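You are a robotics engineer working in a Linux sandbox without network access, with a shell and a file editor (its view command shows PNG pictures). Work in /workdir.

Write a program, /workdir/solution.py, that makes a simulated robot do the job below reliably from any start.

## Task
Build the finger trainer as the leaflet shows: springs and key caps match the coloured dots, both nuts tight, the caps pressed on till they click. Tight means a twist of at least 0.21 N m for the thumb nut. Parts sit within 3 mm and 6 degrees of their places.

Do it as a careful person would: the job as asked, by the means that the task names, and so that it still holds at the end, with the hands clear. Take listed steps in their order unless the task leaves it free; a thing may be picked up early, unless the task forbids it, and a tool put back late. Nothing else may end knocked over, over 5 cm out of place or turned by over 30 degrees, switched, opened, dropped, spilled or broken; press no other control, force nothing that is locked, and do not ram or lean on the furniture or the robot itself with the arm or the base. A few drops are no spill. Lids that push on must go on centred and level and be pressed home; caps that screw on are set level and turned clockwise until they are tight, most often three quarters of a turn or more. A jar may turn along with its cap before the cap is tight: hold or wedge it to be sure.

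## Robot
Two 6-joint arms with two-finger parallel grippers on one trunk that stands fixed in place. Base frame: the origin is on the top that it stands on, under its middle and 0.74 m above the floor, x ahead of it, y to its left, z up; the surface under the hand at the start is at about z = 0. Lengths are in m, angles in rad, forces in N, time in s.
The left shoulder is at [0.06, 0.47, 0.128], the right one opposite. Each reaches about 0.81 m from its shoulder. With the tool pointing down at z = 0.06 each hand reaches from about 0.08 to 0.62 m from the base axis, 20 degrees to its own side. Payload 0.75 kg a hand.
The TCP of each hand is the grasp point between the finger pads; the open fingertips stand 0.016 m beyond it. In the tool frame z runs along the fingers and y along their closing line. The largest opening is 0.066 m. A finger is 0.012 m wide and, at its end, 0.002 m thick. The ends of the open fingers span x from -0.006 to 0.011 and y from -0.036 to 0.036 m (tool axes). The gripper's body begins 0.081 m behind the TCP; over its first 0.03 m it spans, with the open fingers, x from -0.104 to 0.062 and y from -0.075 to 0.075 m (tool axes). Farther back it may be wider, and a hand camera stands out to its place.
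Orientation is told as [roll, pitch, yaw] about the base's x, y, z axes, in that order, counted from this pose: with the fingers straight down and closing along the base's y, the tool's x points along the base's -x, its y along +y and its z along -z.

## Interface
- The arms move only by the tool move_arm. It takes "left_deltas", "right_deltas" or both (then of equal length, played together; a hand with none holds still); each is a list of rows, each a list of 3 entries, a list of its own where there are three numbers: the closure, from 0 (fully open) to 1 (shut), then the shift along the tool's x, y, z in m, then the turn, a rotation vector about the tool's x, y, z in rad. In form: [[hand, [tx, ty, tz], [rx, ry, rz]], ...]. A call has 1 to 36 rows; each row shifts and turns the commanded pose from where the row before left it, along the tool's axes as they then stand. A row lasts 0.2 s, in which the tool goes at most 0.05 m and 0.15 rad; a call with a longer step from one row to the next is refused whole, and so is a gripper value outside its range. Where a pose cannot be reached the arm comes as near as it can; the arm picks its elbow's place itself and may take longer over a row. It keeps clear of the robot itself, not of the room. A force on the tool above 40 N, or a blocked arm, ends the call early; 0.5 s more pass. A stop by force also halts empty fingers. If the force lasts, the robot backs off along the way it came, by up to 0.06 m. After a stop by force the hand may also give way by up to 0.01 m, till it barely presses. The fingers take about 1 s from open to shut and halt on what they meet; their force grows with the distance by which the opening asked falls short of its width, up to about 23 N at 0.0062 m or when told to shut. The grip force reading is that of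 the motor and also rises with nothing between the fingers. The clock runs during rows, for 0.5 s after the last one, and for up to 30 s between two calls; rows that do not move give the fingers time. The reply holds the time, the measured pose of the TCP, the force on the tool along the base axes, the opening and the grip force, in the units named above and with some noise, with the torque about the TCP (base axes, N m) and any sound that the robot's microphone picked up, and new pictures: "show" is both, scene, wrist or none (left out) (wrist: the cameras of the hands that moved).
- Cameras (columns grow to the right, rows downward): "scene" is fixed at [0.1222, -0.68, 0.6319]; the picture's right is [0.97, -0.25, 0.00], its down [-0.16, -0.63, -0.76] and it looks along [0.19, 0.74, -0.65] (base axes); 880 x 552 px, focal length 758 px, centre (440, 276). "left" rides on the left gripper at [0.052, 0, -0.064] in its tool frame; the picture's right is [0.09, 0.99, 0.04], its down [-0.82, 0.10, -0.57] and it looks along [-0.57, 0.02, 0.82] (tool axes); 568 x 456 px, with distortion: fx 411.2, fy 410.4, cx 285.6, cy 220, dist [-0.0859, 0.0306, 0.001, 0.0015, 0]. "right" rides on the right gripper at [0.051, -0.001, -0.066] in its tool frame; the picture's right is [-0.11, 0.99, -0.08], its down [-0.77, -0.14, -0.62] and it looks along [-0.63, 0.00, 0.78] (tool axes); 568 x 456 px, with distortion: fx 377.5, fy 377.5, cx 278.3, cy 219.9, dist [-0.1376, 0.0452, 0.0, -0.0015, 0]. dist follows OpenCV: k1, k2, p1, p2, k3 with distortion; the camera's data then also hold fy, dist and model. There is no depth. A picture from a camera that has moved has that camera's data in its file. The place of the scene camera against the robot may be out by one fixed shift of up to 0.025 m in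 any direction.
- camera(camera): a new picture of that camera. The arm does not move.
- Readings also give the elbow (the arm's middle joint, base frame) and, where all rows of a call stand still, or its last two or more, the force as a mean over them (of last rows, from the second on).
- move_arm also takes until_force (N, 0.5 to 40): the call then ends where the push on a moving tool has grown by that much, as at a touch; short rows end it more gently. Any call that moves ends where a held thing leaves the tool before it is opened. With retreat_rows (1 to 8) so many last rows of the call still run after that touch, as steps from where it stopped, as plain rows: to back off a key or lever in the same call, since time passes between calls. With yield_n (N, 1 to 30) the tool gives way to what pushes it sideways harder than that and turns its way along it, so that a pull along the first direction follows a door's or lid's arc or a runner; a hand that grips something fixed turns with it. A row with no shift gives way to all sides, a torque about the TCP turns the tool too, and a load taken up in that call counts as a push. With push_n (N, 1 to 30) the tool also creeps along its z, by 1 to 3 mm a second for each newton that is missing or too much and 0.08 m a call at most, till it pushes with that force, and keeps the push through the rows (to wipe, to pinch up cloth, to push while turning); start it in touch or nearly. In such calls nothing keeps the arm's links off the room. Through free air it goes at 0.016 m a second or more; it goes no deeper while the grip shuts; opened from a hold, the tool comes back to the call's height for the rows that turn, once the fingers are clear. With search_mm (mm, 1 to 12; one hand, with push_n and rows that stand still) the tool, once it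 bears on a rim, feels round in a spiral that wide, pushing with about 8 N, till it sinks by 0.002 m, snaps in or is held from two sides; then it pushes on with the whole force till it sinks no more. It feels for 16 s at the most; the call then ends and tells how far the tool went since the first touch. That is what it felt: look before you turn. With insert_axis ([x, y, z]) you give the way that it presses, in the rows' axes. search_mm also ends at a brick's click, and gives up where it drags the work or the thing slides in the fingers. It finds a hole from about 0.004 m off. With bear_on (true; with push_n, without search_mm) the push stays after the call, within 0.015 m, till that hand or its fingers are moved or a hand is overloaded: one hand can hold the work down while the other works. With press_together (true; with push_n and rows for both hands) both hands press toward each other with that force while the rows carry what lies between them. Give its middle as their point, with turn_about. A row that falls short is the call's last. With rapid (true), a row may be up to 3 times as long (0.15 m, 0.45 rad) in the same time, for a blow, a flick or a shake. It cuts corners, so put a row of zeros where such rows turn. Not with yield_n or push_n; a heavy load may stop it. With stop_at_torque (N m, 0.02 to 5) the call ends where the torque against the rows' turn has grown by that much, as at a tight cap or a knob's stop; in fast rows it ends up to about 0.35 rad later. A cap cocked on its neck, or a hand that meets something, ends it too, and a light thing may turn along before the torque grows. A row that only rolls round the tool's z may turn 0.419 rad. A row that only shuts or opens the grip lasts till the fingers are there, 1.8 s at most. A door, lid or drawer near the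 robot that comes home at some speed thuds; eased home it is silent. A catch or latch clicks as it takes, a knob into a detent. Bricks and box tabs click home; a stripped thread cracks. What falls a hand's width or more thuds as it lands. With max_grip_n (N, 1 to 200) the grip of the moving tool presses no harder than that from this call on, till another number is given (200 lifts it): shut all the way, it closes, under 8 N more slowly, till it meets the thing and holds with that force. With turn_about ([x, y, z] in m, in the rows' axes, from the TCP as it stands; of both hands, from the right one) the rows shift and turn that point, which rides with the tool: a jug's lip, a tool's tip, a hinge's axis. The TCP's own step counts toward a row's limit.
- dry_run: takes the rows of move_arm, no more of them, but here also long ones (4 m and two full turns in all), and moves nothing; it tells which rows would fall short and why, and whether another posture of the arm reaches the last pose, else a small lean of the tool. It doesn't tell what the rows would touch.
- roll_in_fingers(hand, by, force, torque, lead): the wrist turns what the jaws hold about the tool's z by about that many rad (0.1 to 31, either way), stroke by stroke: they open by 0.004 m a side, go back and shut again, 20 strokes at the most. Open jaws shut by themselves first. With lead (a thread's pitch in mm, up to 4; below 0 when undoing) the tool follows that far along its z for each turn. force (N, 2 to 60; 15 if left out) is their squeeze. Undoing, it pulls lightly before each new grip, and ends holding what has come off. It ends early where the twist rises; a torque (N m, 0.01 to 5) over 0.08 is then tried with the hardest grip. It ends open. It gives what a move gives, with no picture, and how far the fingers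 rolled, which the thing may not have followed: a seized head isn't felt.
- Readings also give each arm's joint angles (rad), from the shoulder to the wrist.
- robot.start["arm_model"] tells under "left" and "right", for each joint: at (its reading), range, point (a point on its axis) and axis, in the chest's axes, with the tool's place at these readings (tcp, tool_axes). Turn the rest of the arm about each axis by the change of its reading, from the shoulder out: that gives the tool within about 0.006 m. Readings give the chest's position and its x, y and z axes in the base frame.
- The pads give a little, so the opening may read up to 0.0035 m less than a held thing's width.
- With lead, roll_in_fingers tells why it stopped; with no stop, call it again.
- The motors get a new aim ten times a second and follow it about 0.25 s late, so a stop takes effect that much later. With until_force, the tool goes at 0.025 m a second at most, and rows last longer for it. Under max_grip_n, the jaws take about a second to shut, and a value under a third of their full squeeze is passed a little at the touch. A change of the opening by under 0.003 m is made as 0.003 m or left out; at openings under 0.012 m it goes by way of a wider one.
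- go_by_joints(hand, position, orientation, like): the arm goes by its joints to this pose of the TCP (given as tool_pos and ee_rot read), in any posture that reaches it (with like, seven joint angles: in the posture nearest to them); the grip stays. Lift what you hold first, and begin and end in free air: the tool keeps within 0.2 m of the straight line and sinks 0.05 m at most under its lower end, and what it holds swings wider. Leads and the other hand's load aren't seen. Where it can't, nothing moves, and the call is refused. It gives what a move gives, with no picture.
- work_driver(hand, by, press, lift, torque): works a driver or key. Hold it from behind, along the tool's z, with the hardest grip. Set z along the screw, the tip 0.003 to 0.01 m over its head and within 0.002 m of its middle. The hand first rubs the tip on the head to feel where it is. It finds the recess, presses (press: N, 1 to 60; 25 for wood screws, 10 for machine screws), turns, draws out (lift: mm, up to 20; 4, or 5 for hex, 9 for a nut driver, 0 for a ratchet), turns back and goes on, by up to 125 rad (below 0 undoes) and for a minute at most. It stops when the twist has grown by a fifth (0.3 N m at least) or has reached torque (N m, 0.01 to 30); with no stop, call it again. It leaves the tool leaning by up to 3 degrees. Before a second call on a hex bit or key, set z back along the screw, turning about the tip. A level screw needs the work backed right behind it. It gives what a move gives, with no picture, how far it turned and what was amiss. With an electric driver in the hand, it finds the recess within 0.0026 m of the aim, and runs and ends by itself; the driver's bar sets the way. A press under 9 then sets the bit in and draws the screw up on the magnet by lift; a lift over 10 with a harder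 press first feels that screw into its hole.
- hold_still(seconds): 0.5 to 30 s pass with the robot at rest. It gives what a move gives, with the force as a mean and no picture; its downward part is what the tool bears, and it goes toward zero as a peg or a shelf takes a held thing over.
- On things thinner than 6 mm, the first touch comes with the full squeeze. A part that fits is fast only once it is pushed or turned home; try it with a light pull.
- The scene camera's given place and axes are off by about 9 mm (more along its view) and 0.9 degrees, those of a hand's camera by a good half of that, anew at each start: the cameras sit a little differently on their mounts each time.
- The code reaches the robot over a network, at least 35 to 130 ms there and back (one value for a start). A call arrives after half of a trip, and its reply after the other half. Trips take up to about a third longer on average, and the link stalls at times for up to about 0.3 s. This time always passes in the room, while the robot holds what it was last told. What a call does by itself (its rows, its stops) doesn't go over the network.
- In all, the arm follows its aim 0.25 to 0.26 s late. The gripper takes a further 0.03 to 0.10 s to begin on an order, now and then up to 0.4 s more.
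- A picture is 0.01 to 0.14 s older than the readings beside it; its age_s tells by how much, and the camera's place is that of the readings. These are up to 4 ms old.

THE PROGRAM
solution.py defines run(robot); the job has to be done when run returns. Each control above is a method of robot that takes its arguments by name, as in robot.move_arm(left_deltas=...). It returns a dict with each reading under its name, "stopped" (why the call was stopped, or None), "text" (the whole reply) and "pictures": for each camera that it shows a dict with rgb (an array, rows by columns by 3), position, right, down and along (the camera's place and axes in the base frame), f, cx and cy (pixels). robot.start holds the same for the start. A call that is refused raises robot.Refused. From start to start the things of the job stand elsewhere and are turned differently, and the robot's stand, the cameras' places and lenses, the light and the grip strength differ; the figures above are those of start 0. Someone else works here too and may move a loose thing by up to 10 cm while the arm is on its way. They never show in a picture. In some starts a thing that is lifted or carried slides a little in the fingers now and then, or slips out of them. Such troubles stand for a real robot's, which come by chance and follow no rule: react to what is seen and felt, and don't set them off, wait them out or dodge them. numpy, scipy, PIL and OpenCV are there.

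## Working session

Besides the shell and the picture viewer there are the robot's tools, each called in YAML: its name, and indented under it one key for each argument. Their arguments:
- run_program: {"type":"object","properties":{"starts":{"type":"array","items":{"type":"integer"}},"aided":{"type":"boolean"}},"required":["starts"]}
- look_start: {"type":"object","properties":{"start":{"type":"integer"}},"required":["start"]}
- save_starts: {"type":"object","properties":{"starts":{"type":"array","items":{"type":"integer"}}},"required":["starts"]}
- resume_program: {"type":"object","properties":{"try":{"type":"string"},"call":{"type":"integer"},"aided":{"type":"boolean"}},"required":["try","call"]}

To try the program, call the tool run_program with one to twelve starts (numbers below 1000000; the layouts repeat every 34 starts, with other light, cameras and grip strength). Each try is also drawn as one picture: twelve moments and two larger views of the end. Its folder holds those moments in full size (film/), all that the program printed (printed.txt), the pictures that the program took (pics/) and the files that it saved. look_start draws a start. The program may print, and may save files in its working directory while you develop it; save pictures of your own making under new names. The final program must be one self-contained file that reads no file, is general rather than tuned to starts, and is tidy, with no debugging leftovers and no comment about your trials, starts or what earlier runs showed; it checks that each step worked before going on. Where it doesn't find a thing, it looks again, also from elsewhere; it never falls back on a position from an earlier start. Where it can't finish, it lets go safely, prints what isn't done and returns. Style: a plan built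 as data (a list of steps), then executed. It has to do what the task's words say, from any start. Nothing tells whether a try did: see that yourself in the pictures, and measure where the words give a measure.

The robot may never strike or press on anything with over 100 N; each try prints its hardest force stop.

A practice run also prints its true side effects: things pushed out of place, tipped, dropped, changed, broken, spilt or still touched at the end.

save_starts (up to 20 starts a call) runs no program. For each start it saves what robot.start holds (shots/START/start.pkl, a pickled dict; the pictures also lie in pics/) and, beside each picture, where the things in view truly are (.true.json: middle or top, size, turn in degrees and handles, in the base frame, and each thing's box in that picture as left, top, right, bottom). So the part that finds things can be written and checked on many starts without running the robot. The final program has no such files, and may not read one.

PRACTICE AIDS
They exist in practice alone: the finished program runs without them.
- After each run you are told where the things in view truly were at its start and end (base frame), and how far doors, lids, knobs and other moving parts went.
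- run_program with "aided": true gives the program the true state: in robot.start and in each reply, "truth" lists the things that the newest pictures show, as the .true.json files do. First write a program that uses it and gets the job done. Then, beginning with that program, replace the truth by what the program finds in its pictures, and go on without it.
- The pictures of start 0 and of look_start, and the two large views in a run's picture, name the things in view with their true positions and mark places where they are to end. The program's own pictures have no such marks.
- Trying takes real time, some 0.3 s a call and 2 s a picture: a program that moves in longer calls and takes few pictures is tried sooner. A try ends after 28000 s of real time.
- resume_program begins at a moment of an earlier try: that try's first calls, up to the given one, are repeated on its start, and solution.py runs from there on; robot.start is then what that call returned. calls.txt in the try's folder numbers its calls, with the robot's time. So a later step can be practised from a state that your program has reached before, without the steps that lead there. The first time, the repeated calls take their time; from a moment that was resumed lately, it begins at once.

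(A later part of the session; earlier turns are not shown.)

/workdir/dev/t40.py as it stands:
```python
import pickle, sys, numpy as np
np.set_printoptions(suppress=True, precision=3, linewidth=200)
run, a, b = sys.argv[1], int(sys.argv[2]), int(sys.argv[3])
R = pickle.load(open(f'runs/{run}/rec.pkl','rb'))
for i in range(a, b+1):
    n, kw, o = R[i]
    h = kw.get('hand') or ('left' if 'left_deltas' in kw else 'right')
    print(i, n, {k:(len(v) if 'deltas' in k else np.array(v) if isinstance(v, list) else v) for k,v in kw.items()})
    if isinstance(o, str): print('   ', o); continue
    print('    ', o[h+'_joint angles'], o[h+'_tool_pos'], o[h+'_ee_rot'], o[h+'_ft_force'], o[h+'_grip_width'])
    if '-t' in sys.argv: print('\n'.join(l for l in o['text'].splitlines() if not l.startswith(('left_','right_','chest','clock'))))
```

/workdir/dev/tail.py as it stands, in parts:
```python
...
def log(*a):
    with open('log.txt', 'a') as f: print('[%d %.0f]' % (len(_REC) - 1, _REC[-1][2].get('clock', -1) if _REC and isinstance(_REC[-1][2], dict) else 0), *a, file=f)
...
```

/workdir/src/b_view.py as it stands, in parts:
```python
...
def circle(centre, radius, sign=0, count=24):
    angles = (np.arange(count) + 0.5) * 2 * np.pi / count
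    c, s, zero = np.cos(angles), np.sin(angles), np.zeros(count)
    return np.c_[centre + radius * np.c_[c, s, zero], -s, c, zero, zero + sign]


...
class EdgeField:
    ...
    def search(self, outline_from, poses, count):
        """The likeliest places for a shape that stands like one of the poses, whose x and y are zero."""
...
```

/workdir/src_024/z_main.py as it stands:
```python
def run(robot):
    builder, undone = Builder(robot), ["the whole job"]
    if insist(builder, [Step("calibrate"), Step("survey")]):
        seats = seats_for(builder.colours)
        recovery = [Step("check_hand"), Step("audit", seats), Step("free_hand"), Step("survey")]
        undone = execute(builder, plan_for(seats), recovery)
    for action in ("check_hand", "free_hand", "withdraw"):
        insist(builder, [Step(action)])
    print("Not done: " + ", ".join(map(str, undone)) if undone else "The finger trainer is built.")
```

View /workdir/view/a.png

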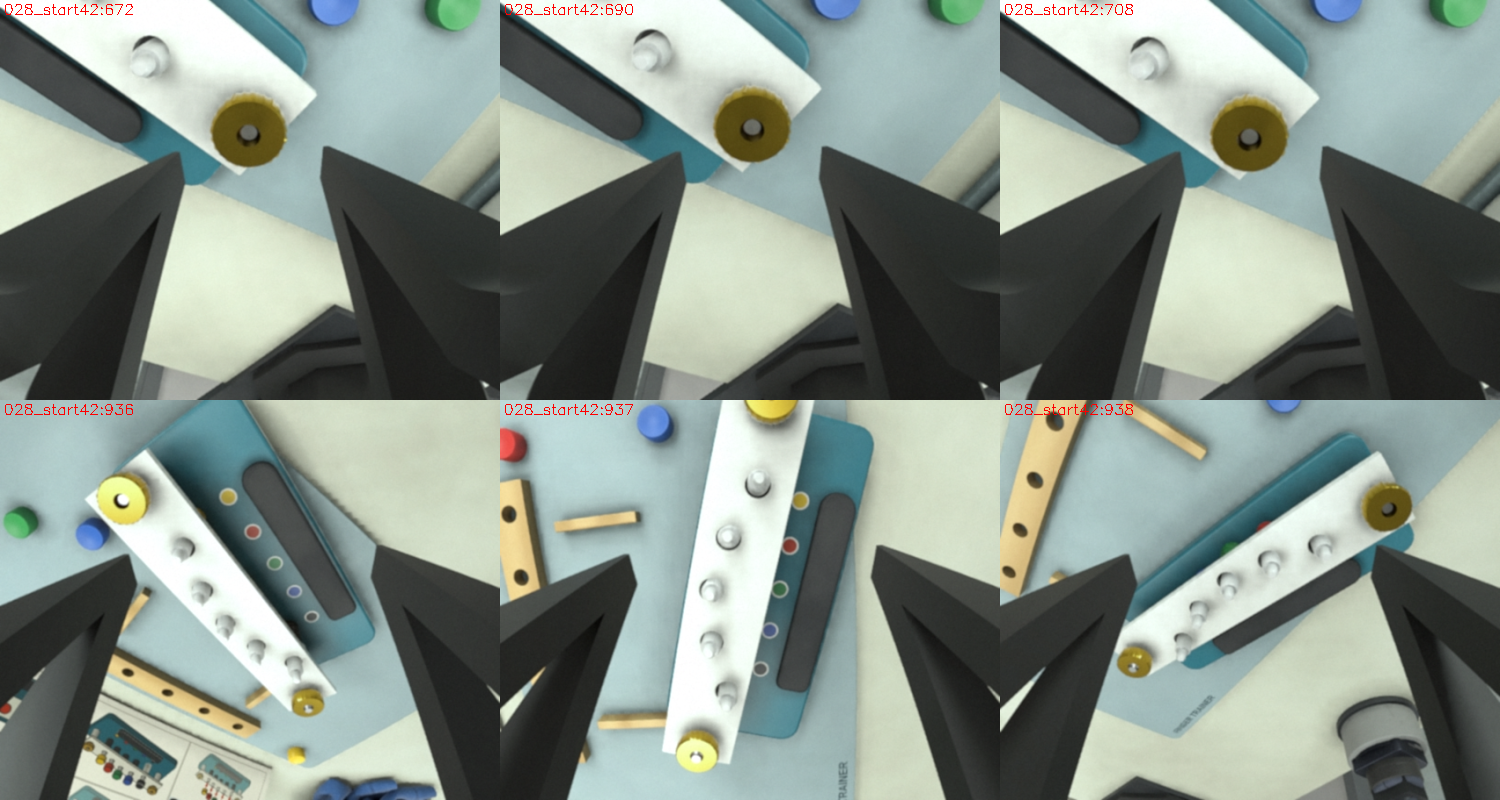

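```bash
cd /workdir; cat > dev/t47.py <<'E'
import sys,glob,re
for r in sys.argv[1:]:
  for d in sorted(glob.glob(f'/workdir/runs/{r}_*')):
    try: L=[re.sub(r'\s+',' ',l).replace('[ ','[') for l in open(d+'/log.txt')]
    except: continue
    out=None
    for i,l in enumerate(L):
        if 'MOVE nut' in l: pitch=re.search(r'pitch (\S+)',l).group(1); arm=l.split()[5]
        if ' landed' in l: landed=l.split('landed')[1]
        if 'STEP tighten' in l:
            s=[]
            for m in L[i+1:]:
                if 'STEP' in m: break
                if ' nut [' in m: s.append(re.search(r'rise (\S+)',m).group(1))
                if ' stroke' in m:
                    a=m.split('stroke')[1].split()
                    s.append('.' if float(a[0])>2.7 else f'<{a[0]}>')
                if 'WRENCHED' in m: s.append('W'+m.split('WRENCHED')[1].split()[0])
            print(d[14:].replace('_start','_'),arm[0],pitch,landed.strip(),' '.join(s)[:110])
E
python dev/t47.py 021 022 024 028
```

```text
021_0 l -30 [0.03 -0.11 0.51] 13.2 8.15 . 7.22 . 5.99 . 5.09 . 3.94 . 2.79 . 1.77 . 0.84 <0.26> 0.43 W0.45
021_0 r 0 [-0.06 -0.45 0.91] 14.6 7.78 . 7.02 . 6.12 . 4.97 . 3.79 . 2.81 . 1.74 . 0.58 <1.72> -0.54
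021_0 r 0 [-0.06 -0.45 0.91] 14.6 -0.61 <-2.79> -0.89
021_0 r 0 [-0.06 -0.45 0.91] 14.6 -0.93 <-2.67> -0.88 W0.34
021_0 r 0 [-0.06 -0.45 0.91] 14.6 -0.81 <-2.37> -0.78 W0.33
021_0 r 0 [-0.06 -0.45 0.91] 14.6 -0.8 <-2.2> -0.93 W0.39
021_0 r 0 [-0.06 -0.45 0.91] 14.6 -0.89 <-2.81> -0.91 W0.38
021_1 l -10 [-0.36 -0.24 0.3 ] 8.2 7.66 . 6.46 . 5.55 . 4.6 . 3.57 . 2.53 . 1.53 . 0.56 <0.3> -0.22 W0.42
021_1 r 0 [-0.16 0.86 0.09] 11.2 7.59 . 6.62 . 5.41 . 4.25 . 3.43 . 2.41 . 1.43 . 0.28 <0.04> -0.42 W0.39
021_10 l -10 [0.52 -0.11 0.27] 11.9 8.25 . 7.15 . 6.05 . 4.73 . 3.5 . 2.45 . 1.3 . 0.36 <0.02> -0.68 W0.35
021_10 l -10 [0.52 -0.11 0.27] 11.9 -0.76 <-2.83> -0.75 W0.32
021_10 l -10 [0.52 -0.11 0.27] 11.9 -0.85 <-2.52> -0.96 W0.38
021_10 r -30 [0.77 0.16 0.58] 10.8 8.22 . 7.15 . 6.14 . 5.11 . 4.07 . 2.79 . 1.59 . 0.57 <0.6> -0.57 W0.32
021_10 r -30 [0.77 0.16 0.58] 10.8 -0.75 <-2.84> -0.86 W0.35
021_10 r -30 [0.77 0.16 0.58] 10.8 -1.02 <-2.72> -0.9 W0.34
021_10 r -30 [0.77 0.16 0.58] 10.8 -0.9 <-2.8> -1.11 W0.35
021_10 r -30 [0.77 0.16 0.58] 10.8 -1.05 <-2.52> -1.06 W0.37
021_13 r 10 [-0.59 0.5 -2.86] 11.2 7.58 . 5.54 . 4.16 . 3.03 . 1.55 . 0.48 . -0.49 <-2.64> -0.77 W0.39
021_13 l 0 [0.39 -0.46 -1.14] 11.0 7.59 . 5.59 . 4.39 . 3.5 . 2.33 . 1.15 . -0.24 W0.4
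021_19 l -20 [-0.84 -0.08 -1.72] 9.6 7.34 . 5.23 . 3.87 . 2.59 . 1.48 . 0.39 <0.65> -0.31 W0.39
021_19 r 0 [-0.12 0.62 -1.14] 12.0 7.52 . 5.48 . 3.95 . 2.6 . 1.58 . 0.39 <0.72> -0.34 W0.38
021_2 r -20 [-0.47 0.51 0.95] 9.9 8.6 . 7.59 . 6.34 . 5.4 . 4.13 . 2.87 . 1.94 . 0.92 <2.55> -0.3 W0.51
021_2 r -20 [-0.8 0.12 0.7 ] 14.4 8.33 . 7.11 . 6.01 . 4.86 . 3.73 . 2.55 . 1.48 . 0.53 <2.21> -0.69 W0.38
021_4 l -20 [-0.71 0.29 0.58] 11.7 8.33 . 7.51 . 6.13 . 5.09 . 3.99 . 2.94 . 1.67 . 0.56 <-0.02> 0.02 W0.37
021_4 r -10 [-0.2 0.54 0.88] 10.3 8.18 . 7.27 . 6.17 . 4.94 . 3.98 . 2.78 . 1.73 . 0.58 <0.72> -0.23 W0.38
021_5 r 10 [0.35 0.63 -0.06] 15.0 7.93 . 6.91 . 5.96 . 4.77 . 3.61 . 2.64 . 1.28 . 0.3 <0.48> -0.53 W0.37
021_5 r 10 [0.35 0.63 -0.06] 15.0 -0.56 <-2.63> -0.55 W0.37
021_5 r 10 [0.35 0.63 -0.06] 15.0 -0.55 <-2.83> -0.6 W0.37
021_5 r 0 [-0.34 1.03 0.36] 6.2 7.94 . 6.72 . 5.35 . 4.46 . 3.52 . 2.1 . 1.17 . 0.18 <0.06> -0.81 W0.28
021_9 r -10 [0.51 0.19 -0.52] 5.8 7.86 . 6.66 . 5.56 . 4.31 . 3.1 . 2.21 . 1.02 . -0.17 <-2.41> -0.33 W0.36
021_9 r -10 [0.04 -0.13 -0.95] 13.9 7.34 . 5.7 . 4.43 . 3.31 . 2.08 . 1.21 . -0.14 <2.56> -1.3 W0.32
021_9 r -10 [0.04 -0.13 -0.95] 13.9 -1.47 <-2.77> -1.45 W0.36
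021_9 r -10 [0.04 -0.13 -0.95] 13.9 -1.28 <-2.69> -1.38 W0.39
022_0 l -10 [-0.2 -0.43 0.53] 9.6 8.06 . 6.83 . 5.77 . 4.64 . 3.54 . 2.55 . 1.57 . 0.52 <0.15> 0.35 W0.38
022_0 r -10 [0.23 0.19 0.48] 14.8 7.61 . 6.99 . 5.81 . 4.66 . 3.77 . 2.79 . 1.59 . 0.53 <0.9> -0.52 W0.36
022_10 l 0 [0.05 0.26 0.52] 7.9 8.11 . 6.9 . 5.87 . 4.6 . 3.55 . 2.42 . 1.19 . 0.29 <-0.02> -0.65 W0.38
022_10 r -10 [0.87 0.09 0.53] 11.2 8.26 . 7.34 . 6.2 . 4.91 . 3.9 . 2.8 . 1.63 . 0.38 <0.68> -0.67 W0.35
022_11 r -10 [0.22 0.06 1.45] 5.5 7.97 . 7.06 . 6.13 . 5.03 . 4.0 . 3.01 . 1.87 . 0.93 . -0.3 <-1.83> -0.53 W0.35
022_11 r 10 [-0.32 -1.04 1.92] 9.8 8.1 . 7.28 . 6.17 . 5.16 . 4.19 . 3.17 . 2.29 . 1.13 . 0.11 <-2.14> -0.18 W0.37
022_14 r -20 [-0.23 0.04 -0.33] 8.7 7.67 . 6.22 . 4.89 . 3.79 . 2.63 . 1.59 . 0.6 . -0.53 <-1.29> -0.91 W0.37
022_14 r -20 [-0.17 0.28 -0.38] 12.5 7.82 . 6.49 . 5.35 . 4.41 . 3.18 . 2.27 . 1.03 . -0.03 <-1.56> -0.34 W0.37
022_16 r -20 [0.21 1.42 0.79] 5.8 7.49 . 6.44 . 5.28 . 4.23 . 3.09 . 2.27 . 1.18 . 0.15 <1.68> -0.79 W0.35
022_16 r 10 [0.09 -0.04 1.29] 7.5 7.49 . 6.77 . 5.75 . 4.77 . 3.61 . 2.62 . 1.77 . 0.74 <2.35> -0.54 W0.35
022_20 l 0 [-0.5 -0.77 -0.67] 12.8 7.49 . 5.77 . 4.42 . 3.46 . 2.46 . 1.29 . 0.37 <0.35> -0.49 W0.37
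022_20 r 0 [0.25 -0.01 -0.34] 7.7 7.55 . 5.86 . 4.7 . 3.53 . 2.4 . 1.34 . 0.02 <0.49> -0.58 W0.35
022_21 l 50 [0.08 -0.06 -1.91] 8.4 7.05 . 5.08 . 3.83 . 2.48 . 1.51 . 0.16 . -0.8 <-0.84> -1.3 W0.37
022_21 r 10 [-1.01 0.69 0.2 ] 8.3 6.78 . 5.29 . 4.03 . 3.29 . 2.23 . 1.12 . 0.03 <-0.42> -0.83 W0.39
022_3 r -30 [-0.05 0.37 -1.48] 12.3 7.76 . 5.77 . 4.39 . 3.12 . 2.14 . 0.89 <1.71> -0.21 W0.42
022_3 r 0 [0.58 0. -0.76] 7.9 7.82 . 5.37 . 3.89 . 2.64 . 1.49 . 0.29 <1.4> -0.6 W0.36
022_5 r 10 [-0.02 -0.18 0.94] 10.2 7.85 . 6.62 . 5.6 . 4.76 . 3.63 . 2.67 . 1.3 . 0.25 <0.05> -0.42 W0.37
022_5 r -20 [0.57 -1.01 0.12] 8.3 7.96 . 6.5 . 5.46 . 4.5 . 3.47 . 2.56 . 1.73 . 0.71 <0.68> -0.61 W0.38
022_6 l 0 [-0.41 -0.09 -0.82] 11.0 7.14 . 5.41 . 3.98 . 2.87 . 1.67 . 0.66 <2.62> -0.71 W0.36
022_6 r 10 [-0.24 0.71 -0.86] 6.0 6.8 . 5.07 . 3.63 . 2.35 . 1.57 . 0.45 . -0.81 W0 -0.88 <-2.74> -0.99 W0.36
022_7 l -10 [0.05 -0.81 -0.46] 9.5 8.13 . 6.72 . 5.25 . 4.05 . 3.01 . 1.76 . 0.54 0.14 <2.7> -0.99 W0.38
022_7 r 10 [-0.22 -0.51 0.05] 8.2 7.93 . 7.06 . 5.54 . 4.46 . 3.33 . 2.5 . 1.02 <2.7> -0.33 W0.37
022_8 r -10 [0.75 0.24 -1.87] 10.8 7.17 . 5.11 . 3.76 . 2.71 . 1.66 . 1.07 <2.26>
022_8 r -10 [0.75 0.24 -1.87] 10.8 -0.27 <-2.44> -0.36
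022_8 r -10 [0.75 0.24 -1.87] 10.8 -0.51 <-2.82> -0.57
022_8 r -10 [0.75 0.24 -1.87] 10.8 -0.62 <-2.81> -0.63
022_8 r -10 [0.75 0.24 -1.87] 10.8 -0.74 <-2.4> -0.86
022_8 r -10 [0.75 0.24 -1.87] 10.8 -0.86 <-2.81> -0.87
024_46 l 0 [0.37 -0.3 -0.16] 9.1 8.2 . 6.55 . 5.19 . 4.17 . 3.03 . 1.96 . 0.86 . -0.38 <-1.82> -0.52 W0.37
024_46 r 0 [-0.1 -0.02 0.24] 12.4 8.46 . 7.09 . 5.84 . 4.42 . 3.41 . 2.11 . 0.83 . -0.16 <-2.22> -0.29 W0.36
024_49 l 0 [-0.39 -0.73 0.93] 11.1 8.58 . 7.27 . 6.08 . 4.8 . 3.86 . 2.41 . 1.33 . 0.3 <-0.7> -0.55 W0.38
024_49 r 10 [-0.8 0.43 0.64] 12.0 8.18 . 7.06 . 5.9 . 4.96 . 3.64 . 2.24 . 1.36 . 0.15 <-0.81> -0.65 W0.35
024_51 l 0 [-0.4 -0.9 -0.5] 12.5 7.65 . 6.51 . 5.25 . 4.07 . 3.04 . 1.65 . 0.7 <-0.78> -0.23 W0.36
024_51 r -10 [-0.42 0.06 -0.56] 10.2 7.74 . 6.14 . 5.03 . 3.95 . 2.77 . 1.48 . 0.23 <-0.12> -0.48 W0.35
024_52 l 0 [-0.24 -0.38 1.45] 15.2 8.67 . 7.9 . 6.71 . 5.63 . 4.45 . 3.47 . 2.1 . 0.92 <2.1> -0.26 W0.36
024_52 r -10 [-0.23 0.25 0.9 ] 8.1 8.63 . 7.63 . 6.71 6.3 . 5.39 . 4.28 . 3.27 . 2.11 . 0.63 <0.93> -0.16 W0.36
024_56 r -30 [0.06 0.72 -0.59] 7.7 7.57 . 5.86 . 4.7 . 3.61 . 2.77 . 1.6 . 0.95 <1.24> -0.14 W0.36
024_56 r -10 [-0.31 -0.6 -0.63] 8.2 7.05 . 5.99 . 4.56 . 3.58 . 2.65 . 1.39 . 0.55 <1.24> -0.46 W0.35
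024_57 r -10 [-0.11 0.59 0.92] 1.1 7.15 . 4.85 . 3.54 . 2.43 . 1.57 . 0.57 <1.43> -0.66 W0.36
024_57 r 10 [0.15 0.83 -1.61] 8.4 6.99 . 5.16 . 3.82 . 2.89 . 1.72 . 0.68 <1.5> -0.49 W0.36
024_58 l 10 [-0.03 -0.34 -1.33] 8.7 7.66 . 5.48 . 4.0 . 2.74 . 1.59 . 0.32 <1.17> -0.35 W0.36
024_58 r -20 [-0.35 0.6 -1.44] 11.0 7.23 . 5.33 . 4.15 . 2.83 . 1.61 . 0.54 <1.41> -0.65 W0.39
024_59 r -30 [-0.32 -0.07 -1.24] 5.6 7.25 . 5.43 . 4.11 . 3.13 . 2.22 . 1.21 . -0.03 <-2.62> -0.09 W0.36
024_59 r -40 [-0.32 1.1 -2.36] 10.0 7.14 . 4.89 . 3.74 . 2.39 . 1.3 . 0.13 <2.7> -0.94 W0.36
024_60 r -10 [0.24 -0.5 0.58] 8.9 8.42 . 7.25 . 6.17 . 5.07 . 3.85 . 2.77 . 1.83 . 0.44 <0.45> -0.43 W0.37
024_60 r -10 [-0.24 -0.1 0.4 ] 12.1 8.36 . 7.49 . 6.29 . 5.24 . 4.14 . 2.92 . 1.91 . 0.79 <0.91> -0.54 W0.44
024_61 l -10 [0.49 0.63 -0. ] 13.5 8.07 . 6.82 . 5.68 . 4.32 . 3.14 . 1.91 . 0.6 <0.97> -0.19 W0.48
024_61 r 10 [0.23 0.18 0.53] 8.7 8.3 . 6.39 . 5.15 . 4.07 . 2.67 . 1.71 . 0.52 <1.42> -0.5 W0.35
024_62 l 0 [-0.56 0.03 0.28] 11.1 7.07 . 5.76 . 4.93 . 3.91 . 3.05 . 1.8 . 0.98 . -0.03 <-1.65> -0.56 W0.38
024_62 r 0 [-0.69 0.74 0.31] 10.7 7.3 . 5.58 . 4.56 . 3.49 . 2.46 . 1.31 . 0.12 . -0.85 <-1.46> -1.1 W0.36
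024_63 r -30 [-0.71 0.91 -0.17] 7.2 7.81 . 6.33 . 4.84 . 3.78 . 2.44 . 1.48 . 0.7 <2.08> -0.62 W0.38
024_63 r -20 [-0.83 -0.96 -0.33] 10.3 8.11 . 6.56 . 5.22 . 3.88 . 2.98 . 1.98 . 0.53 <1.8> -0.46 W0.45
028_36 r -20 [-0.64 -0.23 0.92] 5.8 8.3 . 7.21 . 6.11 . 4.88 . 3.86 . 2.71 . 1.56 . 0.48 <2.51> -0.73 W0.47
028_36 r -20 [-0.64 -0.14 1.2 ] 13.6 8.43 . 7.53 . 6.41 . 5.46 . 4.21 . 3.14 . 1.9 . 0.85 <2.33> -0.5 W0.42
028_38 l 0 [0.23 0.93 0.12] 9.6 8.21 . 6.91 . 5.73 . 4.5 . 3.59 . 2.37 . 1.26 . 0.01 <0.89> -0.86 W0.42
028_38 r -10 [-0.47 0. 0.23] 10.9 8.04 . 7.11 . 6.07 . 5.15 . 4.12 . 2.6 . 1.66 . 0.53 <0.69> -0.35 W0.38
028_42 r -10 [-0.2 0.24 -1.69] 10.0 7.05 . 5.06 . 3.98 . 2.5 . 1.77 . 0.58 <0.1> 0.01 W0.37
028_42 r -20 [-0.31 0.19 -1.7 ] 14.0 6.81 <-1.44> 5.75 <-2.83> 5.41 <-2.81> 5.11 <-2.75> 5.04 <-2.66> 5.05 <-2.4> 4.97 <-2.79> 4.99 <-2.78> 5.05 <-
028_42 r -20 [-0.31 0.19 -1.7 ] 14.0 4.77 <-2.66> 5.01 <-2.42> 4.92 <-2.8> 4.83 <-2.76> 4.89 <-2.76> 4.92 <-2.76> 4.91 <-2.3> 4.96 <-2.8> 4.99 <-2.
028_42 r -20 [-0.31 0.19 -1.7 ] 14.0 5.05 <-2.81> 5.1 <-2.8> 5.07 <-2.8> 5.02 <-2.8> 5.02 <-2.78> 4.97 <-2.78> 5.15 <-2.78> 5.2 <-2.77> 5.03 <-2.77
028_42 r -20 [-0.31 0.19 -1.7 ] 14.0 5.18 <-2.72> 5.24 <-2.68> 5.15 <-2.66> 5.28 <-2.61> 5.23 <-2.57> 5.2 <-2.56> 5.13
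028_42 r -20 [-0.31 0.19 -1.7 ] 14.0 3.95 . 1.56 . -0.21 -0.58 . -1.76
028_42 r -20 [-0.31 0.19 -1.7 ] 14.0 -2.01 . -3.03
028_43 r -10 [0.82 0.23 -0.16] 10.4 7.83 . 6.62 . 5.22 . 4.0 . 2.95 . 1.84 . 0.92 <2.41> -0.38 W0.43
028_43 r -10 [0.31 -0.46 -0.16] 11.5 7.54 . 6.13 . 4.89 . 3.89 . 2.58 . 1.73 . 0.68 <2.59> -0.69 W0.53
028_47 r 0 [-0.1 0.75 -1.31] 10.7 7.54 . 5.66 . 4.3 . 3.23 . 2.04 . 1.08 <2.63> -0.24 W0.4
028_47 l -10 [0.4 -0.43 -1.06] 12.9 7.56 . 5.56 . 4.21 . 2.87 . 1.98 . 0.84 <2.63> -0.42 W0.47
028_53 l -10 [0.41 -0.32 -1.65] 12.5 7.26 . 5.17 . 3.58 . 2.61 . 1.35 . 0.48 <1.15> -0.1 W0.39
028_53 r 0 [-0.47 0.17 -1.53] 10.9 7.59 . 5.28 . 3.5 . 2.25 . 0.99 . -0.06 <0.69> -0.47 W0.35
028_64 l 0 [0.48 -0.38 1.73] 8.5 8.76 . 8.0 . 6.95 . 5.78 . 4.74 . 3.49 . 2.47 . 1.48 . 0.25 <-0.88> -0.21 W0.37
028_64 r 0 [-0.2 0.01 1.62] 8.9 8.95 . 8.59 . 7.53 . 6.31 . 5.25 . 4.0 . 2.94 . 1.75 . 0.56 <-0.84> -0.23 W0.37
028_65 r -20 [-0.04 0.15 -1.09] 6.3 7.49 . 5.33 . 3.9 . 2.8 . 1.7 . 0.72 . -0.31 <-2.05> -0.81 W0.39
028_65 r 0 [0.63 0.3 3.43] 4.8 6.75 . 5.29 . 4.26 . 3.19 . 2.27 . 1.12 . -0.03 <-1.98> -0.49 W0.37
028_66 r -30 [0.34 1.19 0.19] 8.6 8.35 . 6.97 . 5.91 . 4.76 . 3.65 . 2.68 . 1.43 . 0.45 <-0.17> -0.19 W0.37
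028_66 r 45 [-0.23 -0.06 -0.31] 7.7 7.99 . 6.5 . 5.31 . 4.39 . 3.13 . 2.12 . 0.89 . -0.26 <-1.11> -0.7 W0.35
028_67 r -30 [-0.13 0.22 -0.25] 15.7 7.1 . 5.93 . 4.92 . 3.91 . 2.87 . 1.9 . 0.6 <2.05> -0.72 W0.36
028_67 r -10 [-0.14 -0.58 -0.07] 8.4 7.34 . 6.1 . 5.07 . 3.91 . 3.0 . 2.04 . 0.78 . -0.56 W0.39
028_93 r -30 [-0.55 -0.21 -0.57] 11.2 7.5 . 5.6 . 4.61 . 3.65 . 2.46 . 1.4 <2.34> 0.23 W0.44
028_93 r -40 [0.14 1.33 -1.12] 12.4 7.54 . 5.43 . 3.98 . 2.73 . 1.57 . 0.76 <2.58> -0.51 W0.37
```

```bash
cd /workdir; cat dev/m3.py; cat dev/tail.py; cat build.sh; cat dev/ed.py; cat runs/028_start35/printed.txt; dev/lg 028_start35 0 9999 | grep -v 'found\|CHECKPOINT\| seat ' | head -90
```

```text
def run(robot):
    b = restore(robot, BLOB); w = b.world; w.shapes = kit_shapes(w.scale)
    if not hasattr(w, 'holders'):
        w.fast, w.phantoms, b.surveys, b.colours = set(), [], 1, COLOURS
        w.holders = [w.rack] + [Thing("stick", w.shapes["stick"], w.rack.pose @ frame(None, w.scale * stick)) for stick in STICKS]
        for a in b.arms: a.clicks = 0
    for p in w.parts + [w.mat] + w.holders: p.shape = w.shapes[p.kind]
    seats = [next((o for o in w.mounted if o.kind == s.kind and length((o.point - s.point)[:2]) < 1e-3), s) for s in seats_for(b.colours)]
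    recovery = [Step("check_hand"), Step("audit", seats), Step("free_hand"), Step("survey")]
    plan = plan_for(seats)
    for step in plan[:-1]: step.worked = w.plate_is_on
    if b.load or w.missing(): insist(b, recovery)
    todo = [s for s in plan if not s.is_done(w)]
    undone = execute(b, plan[:plan.index(todo[:NSTEPS][-1]) + 1], recovery)
    for action in ("check_hand", "free_hand", "withdraw"): insist(b, [Step(action)])
    print('undone', *undone)
NSTEPS = 2


import pickle as _pk, traceback as _tb, time as _tm
np.set_printoptions(suppress=True, linewidth=220, precision=2)
_REC = []
def log(*a):
    with open('log.txt', 'a') as f: print('[%d %.0f]' % (len(_REC) - 1, _REC[-1][2].get('clock', -1) if _REC and isinstance(_REC[-1][2], dict) else 0), *a, file=f)
def _slim(o):
    o = dict(o); o['pictures'] = {c: {k: (cv2.imencode('.png', np.asarray(v, np.uint8))[1] if k == 'rgb' else v) for k, v in p.items()} for c, p in (o.get('pictures') or {}).items()}
    return o
class _Recorder:
    def __init__(s, r): s._r = r; s.start = r.start; s.Refused = r.Refused; _REC.append(('start', {}, _slim(r.start)))
    def __getattr__(s, n):
        def call(**kw):
            try: o = getattr(s._r, n)(**kw)
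            except s.Refused as e: _REC.append((n, kw, str(e))); log('REFUSED', n, e); raise
            _REC.append((n, kw, _slim(o)))
            if o.get('stopped'): log('STOPPED', o['stopped'])
            for l in o['text'].splitlines():
                if 'sound' in l or 'heard' in l: log('SOUND', l)
            return o
        return call
_IMS = []
def show(v, shape, pose, size=200):
    p = apply(pose, shape.height / 2 * UP); u = v.project(p); k = size / 2 / (max(.026, shape.radius * .5) * v.focal[0] / length(p - v.eye))
    M = np.array([[k, 0, size / 2 - k * u[0]], [0, k, size / 2 - k * u[1]]]); im = cv2.warpAffine(v.pixels, M, (size, size), flags=cv2.INTER_CUBIC).clip(0, 255).astype(np.uint8)
    uv = v.project(apply(pose, shape.outline(apply(invert(pose), v.eye))[:, :3]))
    for u in uv[v.shows(uv)] @ M[:, :2].T + M[:, 2]: cv2.circle(im, tuple(np.round(u).astype(int).tolist()), 0, (255, 0, 255), 1)
    cv2.putText(im, str(len(_REC) - 1), (2, 14), 0, .45, (255, 0, 0)); _IMS.append((len(_REC) - 1, im))
_CLASSES = ('Builder', 'Arm', 'Linkage', 'World', 'Thing', 'Turned', 'Slab', 'Seat', 'Load')
def _flat(x, memo):
    if type(x).__name__ in _CLASSES:
        if id(x) not in memo:
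            memo[id(x)] = None; memo[id(x)] = (type(x).__name__, {k: _flat(_slim(v) if k == 'reply' else v, memo) for k, v in vars(x).items() if k not in ('robot', 'rejected')})
        return ('@', id(x))
    if isinstance(x, (list, tuple, set)): return type(x)(_flat(y, memo) for y in x)
    if type(x) is dict: return {_flat(k, memo): _flat(v, memo) for k, v in x.items()}
    return None if isinstance(x, View) else x
def checkpoint(b):
    memo = {}; _pk.dump((_flat(b, memo), memo), open('ck%d.pkl' % (len(_REC) - 1), 'wb')); log('CHECKPOINT')
def restore(robot, blob):
    import base64, zlib
    root, memo = _pk.loads(zlib.decompress(base64.b64decode(blob)))
    made = {k: object.__new__(globals()[v[0]]) for k, v in memo.items()}
    def un(x):
        if isinstance(x, tuple) and len(x) == 2 and isinstance(x[0], str) and x[0] == '@': return made[x[1]]
        if isinstance(x, (list, tuple, set)): return type(x)(un(y) for y in x)
        return {un(k): un(v) for k, v in x.items()} if type(x) is dict else x
    for k, v in memo.items(): vars(made[k]).update(un(v[1]))
    b = un(root); b.robot = robot
    for a in b.arms: a.robot = robot; a.reply['pictures'] = {}
    return b
_run = run
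def run(robot):
    try: _run(_Recorder(robot))
    except Exception: log(_tb.format_exc()); print(_tb.format_exc()[-600:])
    finally: log('cpu', _tm.process_time()); _pk.dump(_REC, open('rec.pkl', 'wb')); _pk.dump(_IMS, open('ims.pkl', 'wb'))
#!/bin/bash
# usage: build.sh [final | MAIN.py [CHECKPOINT.pkl]]   (a checkpoint becomes BLOB for restore(robot, BLOB))
cd /workdir
if [ "$1" = final ]; then cat src/*.py | grep -v '# DEV$' > solution.py
else cat src/[a-y]_*.py ${1:-src/z_main.py} dev/tail.py > solution.py; fi
[ -n "$2" ] && python -c "import base64,zlib;print('BLOB =',base64.b64encode(zlib.compress(open('$2','rb').read())))" >> solution.py
python -m py_compile solution.py && wc -l solution.py
def sub(f,a,b):
    f='/workdir/src/'+[x for x in __import__('os').listdir('/workdir/src') if x.startswith(f)][0] if '/' not in f else f
    s=open(f).read();assert s.count(a)==1,(f,s.count(a),a);open(f,'w').write(s.replace(a,b))
mount red spring: the arm did not follow
mount red spring: the spring did not come between the fingers
mount red spring: the arm did not follow
mount red spring: the arm did not follow
mount red spring: the arm did not follow
mount red spring: the arm did not follow
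Not done: mount red spring, mount yellow spring, mount plunger, mount plunger, mount plunger, mount plunger, mount plunger, mount spacer, mount spacer, audit, mount plate, audit, mount yellow nut, tighten yellow nut, audit, mount yellow nut, tighten yellow nut, audit, mount black cap, click black cap, mount blue cap, click blue cap, mount green cap, click green cap, mount red cap, click red cap, mount yellow cap, click yellow cap, audit
[0 0] STEP calibrate
[15 39] disagreement 0.2346728987891317 9
[24 74] cal 16 [268.7 -94.3 17.7 -1464.9 956.1] [0.43 0.26 0.17 0.46 0.45 0.45]
[25 77] cal 17 [268.8 -94.3 17.7 -1464.9 956 ] [0.41 0.27 0.16 0.46 0.43 0.45]
[25 77] disagreement 0.32626286634323765 17
[26 83] dots {(0, 'plain'): 10, (0, 'blue'): 2, (0, 'black'): 5, (1, 'plain'): 11, (1, 'blue'): 6, (2, 'plain'): 11, (2, 'green'): 6, (3, 'plain'): 8, (3, 'red'): 8, (3, 'blue'): 1, (4, 'plain'): 4, (4, 'yellow'): 12, (4, 'blue'): 1}
[26 83] STEP survey
[51 137] base again [0 -0.01 0.23 -0.08 0.06 0.01] 0.9450096200556768
[51 137] slab mat [0.49 0.31 0.3 0.14] [341.19 -78.46 -4.63]
[51 137] slab rack [0.56 0.33 0.26 0.25] [448.18 -72.54 5.9 ]
[51 137] leaflet [-36.95 -174.46 -0 ] 1.346846193564796
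[51 137] slab plate [0.92 0.29 0.28 0.17] [386.8 -78.36 14.56]
[51 137] SURVEY 1 missing {}
[51 137] STEP mount black spring
[51 137] MOVE spring black right [323 -299.6 14.59] tilt 0 pitch 0 cost 0.3 
[53 178] hover [-0.52 -0.41 0 -0.31 -0.09 0.01] 0.87 0.84 71
[60 184] gripped 0.0165 0.017 32.9 [6.82 -6.83 -1.32 -0.36 -0.15 0.38]
[62 192] in hand [-4.63 -6.92 -0.01 0.15 0.06 0.41] 0.73 0.67 51 0.0162 
[62 192] base [-0.37 -0.02 0.87 0.46 -0.21 0.03] 0.92 93
[76 204] landed [0.02 -0.62 0.21] 8.4
[80 210] placed [10.22 13.37 0 0.03 0.25 -0.06] 0.85 0.72 77
[80 210] STEP mount blue spring
[80 210] MOVE spring blue right [219.49 90.83 14.63] tilt 0 pitch -10 cost 0.3 
[81 214] hover [-0.12 -0.86 -0 -0.4 -0.26 -0.01] 0.85 0.8 75
[89 222] gripped 0.0162 0.017 32.8 [-3.9 -1.64 -3.41 0.71 0.7 0.28]
[91 227] slid? [-2.29 -19.86 -0.02 0.4 0.22 -0.27] 0.6 0.6
[91 227] in hand [-2.29 -19.86 -0.02 0.4 0.22 -0.27] 0.67 0.53 55 0.0162 
[91 227] base [0.37 0.2 0.86 0.3 -0.22 -0.06] 0.89 77
[105 240] landed [-0.14 0.86 -0.2 ] 14.8
[109 247] placed [8.31 6.1 0 -0.69 0.28 0.05] 0.75 0.55 77
[109 247] STEP mount green spring
[109 247] MOVE spring green right [277.9 75.14 14.47] tilt 0 pitch -10 cost 0.4 
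[110 251] hover [0.04 -0.62 -0 -0.14 -0.26 -0 ] 0.84 0.73 75
[117 258] gripped 0.0162 0.017 33.1 [0.32 7.74 3.59 1.45 -0.18 2.43]
[119 263] slid? [1.82 -4.67 0.01 1.56 0.06 -2.23] 0.57 0.61
[119 263] in hand [2.54 -25.47 0.01 0.13 0.15 0.17] 0.64 0.51 54 0.0162 
[119 263] base [0.14 -0.46 -1.53 -0.19 0.39 -0.09] 0.91 91
[135 277] landed [-0.19 -0.6 0.19] 10.5
[139 284] placed [2.22 -1.99 0 0.44 -0.25 -0.15] 0.78 0.62 77
[139 284] STEP mount red spring
[144 304] inspected 13 [8.38 47.86 1.55 -0.51 -0.07 0.55] 90 0.73 0.63 211
[144 304] MOVE spring red left [337.48 207.98 -0.92] tilt 90 pitch -95 cost 6.5 ('RELAY', array([0.23, 0.06, 0.01]), np.float64(0.0))
[146 325] hover [-2.9 0.18 -0 0.03 0.41 -0.25] 0.68 0.49 62
[154 333] gripped 0.0162 0.017 33.0 [-0.76 0.19 -3.96 -1.27 0.45 0.33]
[157 345] slid? [6.41 -26.06 0.03 3.31 0.37 2.68] 0.42 0.52
[157 345] in hand [5.44 6.23 -0 -0.13 0.33 0.42] 0.55 0.29 67 0.0162 
[178 384] inspected 13 [-3124.61 0 0.71 0.01 -0.33 27.74] 90 0.72 0.63 235
[178 384] MOVE spring red right [220.55 60.09 8.68] tilt 90 pitch -50 cost 2.3 
[180 400] hover [-13.53 0.04 -0.01 0.01 -0.25 -0 ] 0.59 0.33 61
[185 405] TROUBLE mount red spring the arm did not follow
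[185 405] STEP check_hand
[186 406] STEP audit
[191 419] base again [-0 0.01 0.06 -0.44 -0.25 -0.07] 0.8310146709837937
[191 419] STEP free_hand
[191 419] STEP survey
[216 476] base again [0 0 0.69 -0.04 0.36 0.08] 0.842164007913743
[216 476] SURVEY 2 missing {}
[216 476] STEP mount red spring
[221 505] inspected 13 [-3134.57 -0.01 0.16 -0.03 -0.06 28.17] 90 0.72 0.63 235
[221 505] MOVE spring red right [220.69 60.1 8.71] tilt 90 pitch -50 cost 2.3 
[223 522] hover [-11.9 -0.04 -0.01 0 -0.13 0.27] 0.59 0.3 60
[238 535] gripped 0.0 0.017 25.5 [6.49 9.68 -0.35 10.68 -0.91 -10.68]
[239 536] TROUBLE mount red spring the spring did not come between the fingers
[239 536] STEP check_hand
[240 537] STEP audit
[243 548] base again [-0 0.01 -0.81 0.07 -0.08 -0.06] 0.8439223259617429
[243 548] STEP free_hand
[243 548] STEP survey
[268 604] base again [-0 0.01 1.13 -0.02 -0.01 0.08] 0.7956282121135444
[268 604] SURVEY 3 missing {}
[268 604] STEP mount red spring
[273 639] inspected 13 [9.44 64.24 -0.65 -0.69 0.12 0.32] 90 0.74 0.66 234
[273 639] MOVE spring red right [220.96 56.21 8.67] tilt 90 pitch -50 cost 2.3 
[275 656] hover [-5.83 -0.05 -0 0 -0.29 0.25] 0.59 0.35 61
[285 665] TROUBLE mount red spring the arm did not follow
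[285 665] STEP check_hand
[286 666] STEP audit
[291 679] base again [-0 0.01 -1.26 -0.03 -0.06 -0.06] 0.8094887297156218
[291 679] STEP free_hand
[291 679] STEP survey
[316 738] base again [0 0 0.05 -0.13 0.12 0.04] 0.869932705822289
[316 738] SURVEY 4 missing {}
[316 738] STEP mount red spring
[321 767] inspected 13 [-3136.34 -0 -0.08 0.02 0.19 28.28] 90 0.75 0.68 232
[321 767] MOVE spring red right [220.73 56.16 8.65] tilt 90 pitch -50 cost 2.3 
[323 783] hover [-4.94 -0.02 -0 0.01 -0.02 0.04] 0.59 0.31 62
[328 788] TROUBLE mount red spring the arm did not follow
[328 788] STEP check_hand
[329 789] STEP audit
[334 802] base again [-0 0.01 0.09 0.37 -0.08 -0.06] 0.824673069830559
```

```bash
cd /workdir; dev/lg 028_start35 178 186 -s;  python dev/t40.py 028_start35 179 186 -t | cut -c1-400; dev/lg 028_start35 221 239 -s; python dev/t40.py 028_start35 283 285 -t | cut -c1-400; sed -n '/^class Linkage/,$p' src/a_geometry.py
```

```text
[178 384] inspected 13 [-3124.61 0 0.71 0.01 -0.33 27.74] 90 0.72 0.63 235
[178 384] MOVE spring red right [220.55 60.09 8.68] tilt 90 pitch -50 cost 2.3 
[180 400] hover [-13.53 0.04 -0.01 0.01 -0.25 -0 ] 0.59 0.33 61
[182 403] sink [-1.01 -0.88 12 ] [-2 -7 0] 3.6
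[183 404] sink [-1.58 -0.82 7.65] [-8 -6 -5] 1.7
[184 404] sink [-1.7 -0.75 7.16] [-8 -6 -5] 2.0
[185 405] TROUBLE mount red spring the arm did not follow
[185 405] CHECKPOINT
[185 405] STEP check_hand
[186 406] CHECKPOINT
[186 406] STEP audit
179 move_arm {'left_deltas': 23}
     [0.239, -0.506, 0.0, 2.004, -0.009, 1.672, 0.01] [0.255, 0.4241, 0.2417] [0.009, 0.028, -0.226] [0.7, -0.8, -5.2] 0.0658
left joints allow a turn about the tool's z of: [2.967, -2.967]
180 move_arm {'right_deltas': 36, 'show': 'wrist'}
     [1.583, 0.737, 0.0, 1.154, -0.705, 1.306, -1.428] [0.178, 0.0657, 0.0607] [0.03, 0.674, -3.053] [-0.1, 3.6, 3.2] 0.0288
right joints allow a turn about the tool's z of: [4.363, 0.0]
181 move_arm {'right_deltas': 5}
     [1.55, 0.773, 0.0, 1.19, -0.724, 1.227, -1.412] [0.1959, 0.0648, 0.031] [0.035, 0.674, -3.041] [-0.4, 2.8, 3.1] 0.0288
right joints allow a turn about the tool's z of: [4.363, -1.571]
182 move_arm {'right_deltas': 1}
     [1.55, 0.78, 0.0, 1.19, -0.724, 1.222, -1.41] [0.1956, 0.0655, 0.0267] [0.037, 0.672, -3.035] [-0.2, -2.5, 3.6] 0.0288
right joints allow a turn about the tool's z of: [4.363, -1.571]
183 move_arm {'right_deltas': 1}
     [1.55, 0.789, 0.0, 1.19, -0.724, 1.22, -1.41] [0.1954, 0.065, 0.0223] [0.047, 0.672, -3.029] [-0.1, -12.4, 1.7] 0.0288
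right joints allow a turn about the tool's z of: [4.363, 0.0]
184 move_arm {'right_deltas': 1}
     [1.55, 0.789, 0.0, 1.19, -0.724, 1.22, -1.41] [0.1953, 0.0649, 0.0218] [0.047, 0.672, -3.029] [0.1, -13.6, 2.0] 0.0288
right joints allow a turn about the tool's z of: [4.363, 0.0]
185 move_arm {'right_deltas': 1}
     [1.55, 0.789, 0.0, 1.19, -0.724, 1.22, -1.41] [0.1953, 0.0649, 0.0218] [0.047, 0.672, -3.029] [0.1, -13.0, 2.6] 0.0288
right hand out of reach, approached as far as the arm can: row 1 (row 1: the arm would meet the robot's body; short by 0.003 m and 0.0 rad)
right joints allow a turn about the tool's z of: [4.363, 0.0]
186 move_arm {'right_deltas': 1}
     [1.552, 0.789, 0.0, 1.189, -0.726, 1.22, -1.405] [0.195, 0.0651, 0.0219] [0.044, 0.672, -3.033] [0.8, -13.9, 1.5] 0.035
right joints allow a turn about the tool's z of: [4.363, 0.0]
[221 505] inspected 13 [-3134.57 -0.01 0.16 -0.03 -0.06 28.17] 90 0.72 0.63 235
[221 505] MOVE spring red right [220.69 60.1 8.71] tilt 90 pitch -50 cost 2.3 
[223 522] hover [-11.9 -0.04 -0.01 0 -0.13 0.27] 0.59 0.3 60
[225 524] sink [-0.16 0.27 11.75] [-0 0 -1] 3.7
[226 525] sink [-0.16 0.27 11.65] [-0 0 -1] 3.9
[227 526] sink [-0.16 0.27 11.65] [-0 0 -1] 3.7
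[228 526] sink [-0.16 0.27 11.65] [-0 0 -1] 3.6
[229 527] sink [-0.16 0.27 11.65] [-0 0 -1] 3.1
[230 528] sink [-0.16 0.27 11.65] [-0 0 -1] 3.5
[231 529] sink [-0.16 0.27 11.65] [-0 0 -1] 3.8
[232 530] sink [-0.16 0.27 11.65] [-0 0 -1] 3.7
[233 530] sink [-0.16 0.27 11.65] [-0 0 -1] 3.9
[234 531] sink [-0.16 0.27 11.65] [-0 0 -1] 4.3
[235 532] sink [-0.16 0.27 11.65] [-0 0 -1] 3.8
[236 533] sink [-0.18 0.28 11.64] [-1 -1 -1] 3.2
[237 534] sink [-0.18 0.28 11.64] [-1 -1 -1] 4.3
[238 535] gripped 0.0 0.017 25.5 [6.49 9.68 -0.35 10.68 -0.91 -10.68]
[239 536] TROUBLE mount red spring the spring did not come between the fingers
[239 536] CHECKPOINT
[239 536] STEP check_hand
283 move_arm {'right_deltas': 1}
     [1.553, 0.78, 0.0, 1.194, -0.733, 1.229, -1.393] [0.1955, 0.0635, 0.0268] [0.038, 0.68, -3.047] [-0.3, 3.9, 3.7] 0.0291
right joints allow a turn about the tool's z of: [4.363, 0.0]
284 move_arm {'right_deltas': 1}
     [1.553, 0.78, 0.0, 1.194, -0.733, 1.229, -1.393] [0.1955, 0.0635, 0.0268] [0.038, 0.68, -3.047] [-0.9, 3.9, 3.6] 0.0291
right joints allow a turn about the tool's z of: [4.363, 0.0]
285 move_arm {'right_deltas': 1}
     [1.553, 0.78, 0.0, 1.194, -0.733, 1.229, -1.393] [0.1955, 0.0635, 0.0268] [0.038, 0.68, -3.047] [-0.8, 3.3, 3.3] 0.0291
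right hand out of reach, approached as far as the arm can: row 1 (row 1: the arm would meet the robot's body; short by 0.003 m and 0.0 rad)
right joints allow a turn about the tool's z of: [4.363, 0.0]
class Linkage:
    """Closed-form kinematics of one arm, measured off the robot's arm model."""

    def __init__(self, model, chest):
        point, axis = np.array(model["point"]), np.array(model["axis"])
        self.shoulder = point[1] + chest
        self.upper = length(point[3] - point[1])
        self.fore = length(point[5] - point[3])
        self.hand = length(model["tcp"] - point[5])
        self.crook = np.arctan2(np.cross(UP, point[3] - point[1]) @ axis[1], point[3, 2] - point[1, 2]) - model["at"][1]
        self.low, self.high = np.array(model["range"])[JOINTS].T
        self.tilt = np.eye(3)

    def reseated(self, tilt, shift):
        """The same arm on a mount that is a little out of level and out of place."""
        other = copy.copy(self)
        other.tilt, other.shoulder = turn([*tilt, 0]), self.shoulder + shift
        return other

    def chain(self, q):
        """The tool's pose, and each joint's axis and a point on it."""
        r2 = self.tilt @ about_z(q[0]) @ about_y(q[1] + self.crook)
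        r3 = r2 @ about_y(q[2] - self.crook)
        r5 = r3 @ about_z(q[3]) @ about_y(q[4])
        elbow = self.shoulder + self.upper * r2[:, 2]
        wrist = elbow + self.fore * r3[:, 2]
        axes = np.array([self.tilt[:, 2], r2[:, 1], r2[:, 1], r3[:, 2], r5[:, 1], r5[:, 2]])
        points = np.array([self.shoulder, self.shoulder, elbow, wrist, wrist, wrist])
        return frame(r5 @ about_z(q[5]), wrist + self.hand * r5[:, 2]), axes, points

    def pose(self, q):
        return self.chain(q)[0]

    def wrist(self, poses):
        return poses[..., :3, 3] - self.hand * poses[..., :3, 2] - self.shoulder

    def spare_reach(self, poses):
        return self.upper + self.fore - length(self.wrist(poses))

    def joints(self, poses):
        x, y, z = np.moveaxis(self.wrist(poses) @ self.tilt, -1, 0)
        cosine = (x * x + y * y + z * z - self.upper ** 2 - self.fore ** 2) / (2 * self.upper * self.fore)
        swing, bend = np.arctan2(y, x), np.arccos(np.clip(cosine, -1, 1))
        lift = (np.arctan2(np.hypot(x, y), z)
                - np.arctan2(self.fore * np.sin(bend), self.upper + self.fore * np.cos(bend)))
        rest = about_y(-lift - bend) @ about_z(-swing) @ self.tilt.T @ poses[..., :3, :3]
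        return np.stack([swing, lift - self.crook, bend + self.crook,
                         np.arctan2(rest[..., 1, 2], rest[..., 0, 2]), np.arccos(np.clip(rest[..., 2, 2], -1, 1)),
                         np.arctan2(rest[..., 2, 1], -rest[..., 2, 0])], -1)
```

```bash
cd /workdir; ls runs/028_start35/film; python - <<'E'
import cv2,glob,numpy as np
f=sorted(glob.glob('/workdir/runs/028_start35/film/*.png'))
a=cv2.imread('/workdir/shots/0/pics/000_scene.png'); b=cv2.imread(f[5]); print(a.shape,b.shape)
b=cv2.resize(b,(b.shape[1]*a.shape[0]//b.shape[0],a.shape[0]))
cv2.imwrite('/workdir/view/a.png',np.hstack([a,b]))
E
```

```text
00_0s.png
01_36s.png
02_83s.png
03_104s.png
04_183s.png
05_255s.png
06_361s.png
07_501s.png
08_693s.png
09_816s.png
10_958s.png
11_1118s.png
(552, 880, 3) (400, 640, 3)
```

View /workdir/view/a.png

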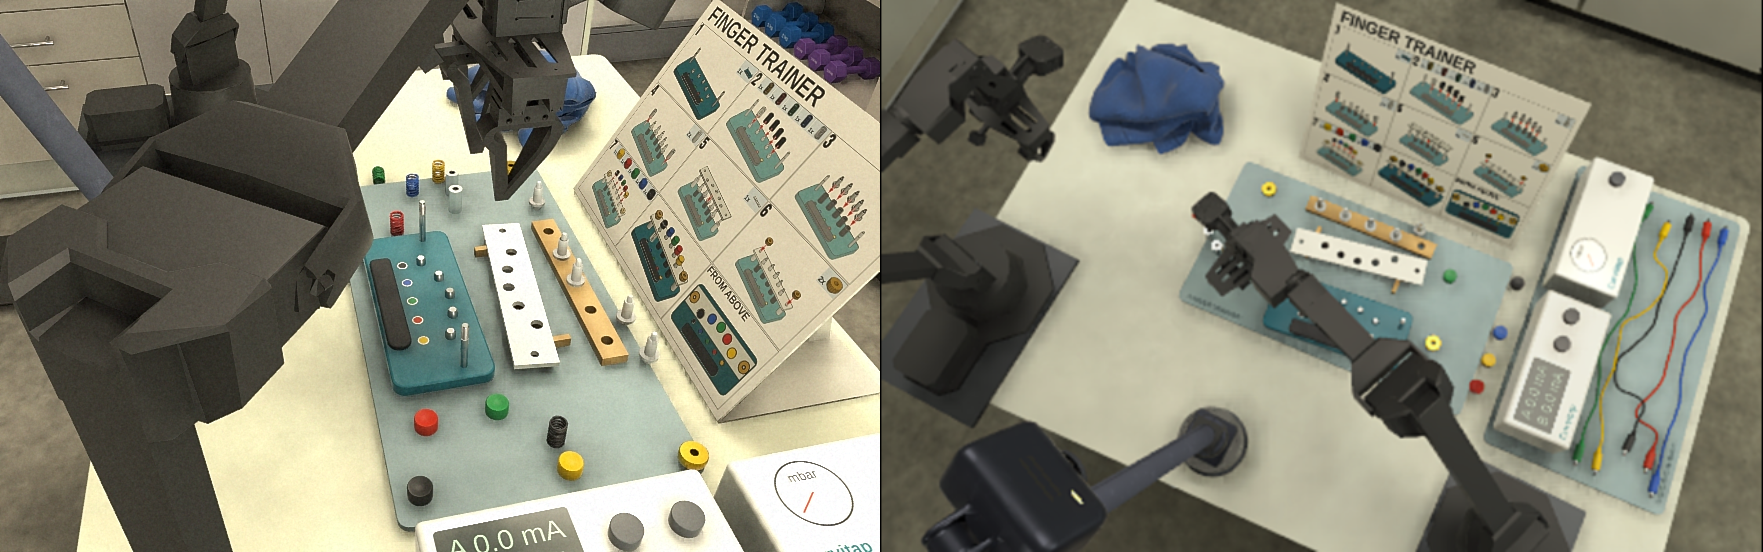

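```bash
cd /workdir; cat > dev/t48.py <<'E'
import pickle,sys,numpy as np,cv2
ims=[]
for r in sys.argv[1:]:
    R=pickle.load(open(f'/workdir/runs/{r}/rec.pkl','rb')); c=[]
    for i,(n,kw,o) in enumerate(R):
        if isinstance(o,str): continue
        for name,p in o['pictures'].items():
            if name=='scene': continue
            A=np.c_[p['right'],p['down'],p['along']]; q=(np.array([0.04,0,0.03])-p['position'])@A
            if q[2]>0: c.append((np.hypot(q[0],q[1]*1.2)/q[2],i,p,A))
    c.sort(key=lambda x:x[0]); seen=[]
    for d,i,p,A in c:
        if any(np.linalg.norm(np.array(p['position'])-s)<0.08 for s in seen): continue
        seen.append(np.array(p['position']))
        im=cv2.imdecode(p['rgb'],1)
        def pr(P):
            q=(np.array(P,float)-p['position'])@A
            K=np.array([[p['f'],0,p['cx']],[0,p.get('fy',p['f']),p['cy']],[0,0,1]])
            ok=(q[:,2]>0)&(np.hypot(q[:,0],q[:,1])<1.1*q[:,2])
            return cv2.projectPoints(q,np.zeros(3),np.zeros(3),K,np.array(p['dist'],float))[0][:,0][ok]
        a=np.linspace(0,6.28,80)
        for z,col in ((0,(255,0,0)),(0.04,(0,255,0)),(0.08,(0,0,255))):
            for u in pr(np.c_[0.02+0.05*np.cos(a),0.05*np.sin(a),a*0+z]): cv2.circle(im,tuple(int(x) for x in u),1,col,-1)
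        cv2.putText(im,f'{r}:{i} {np.round(p["position"],2)}',(3,14),0,.5,(255,0,0)); ims.append(im)
        if len(seen)==2: break
cv2.imwrite('/workdir/view/a.png',np.vstack([np.hstack(ims[i:i+3]) for i in range(0,len(ims),3)])[...,::-1])
E
python dev/t48.py 028_start42 028_start35 028_start66
```

```text
(no output)
```

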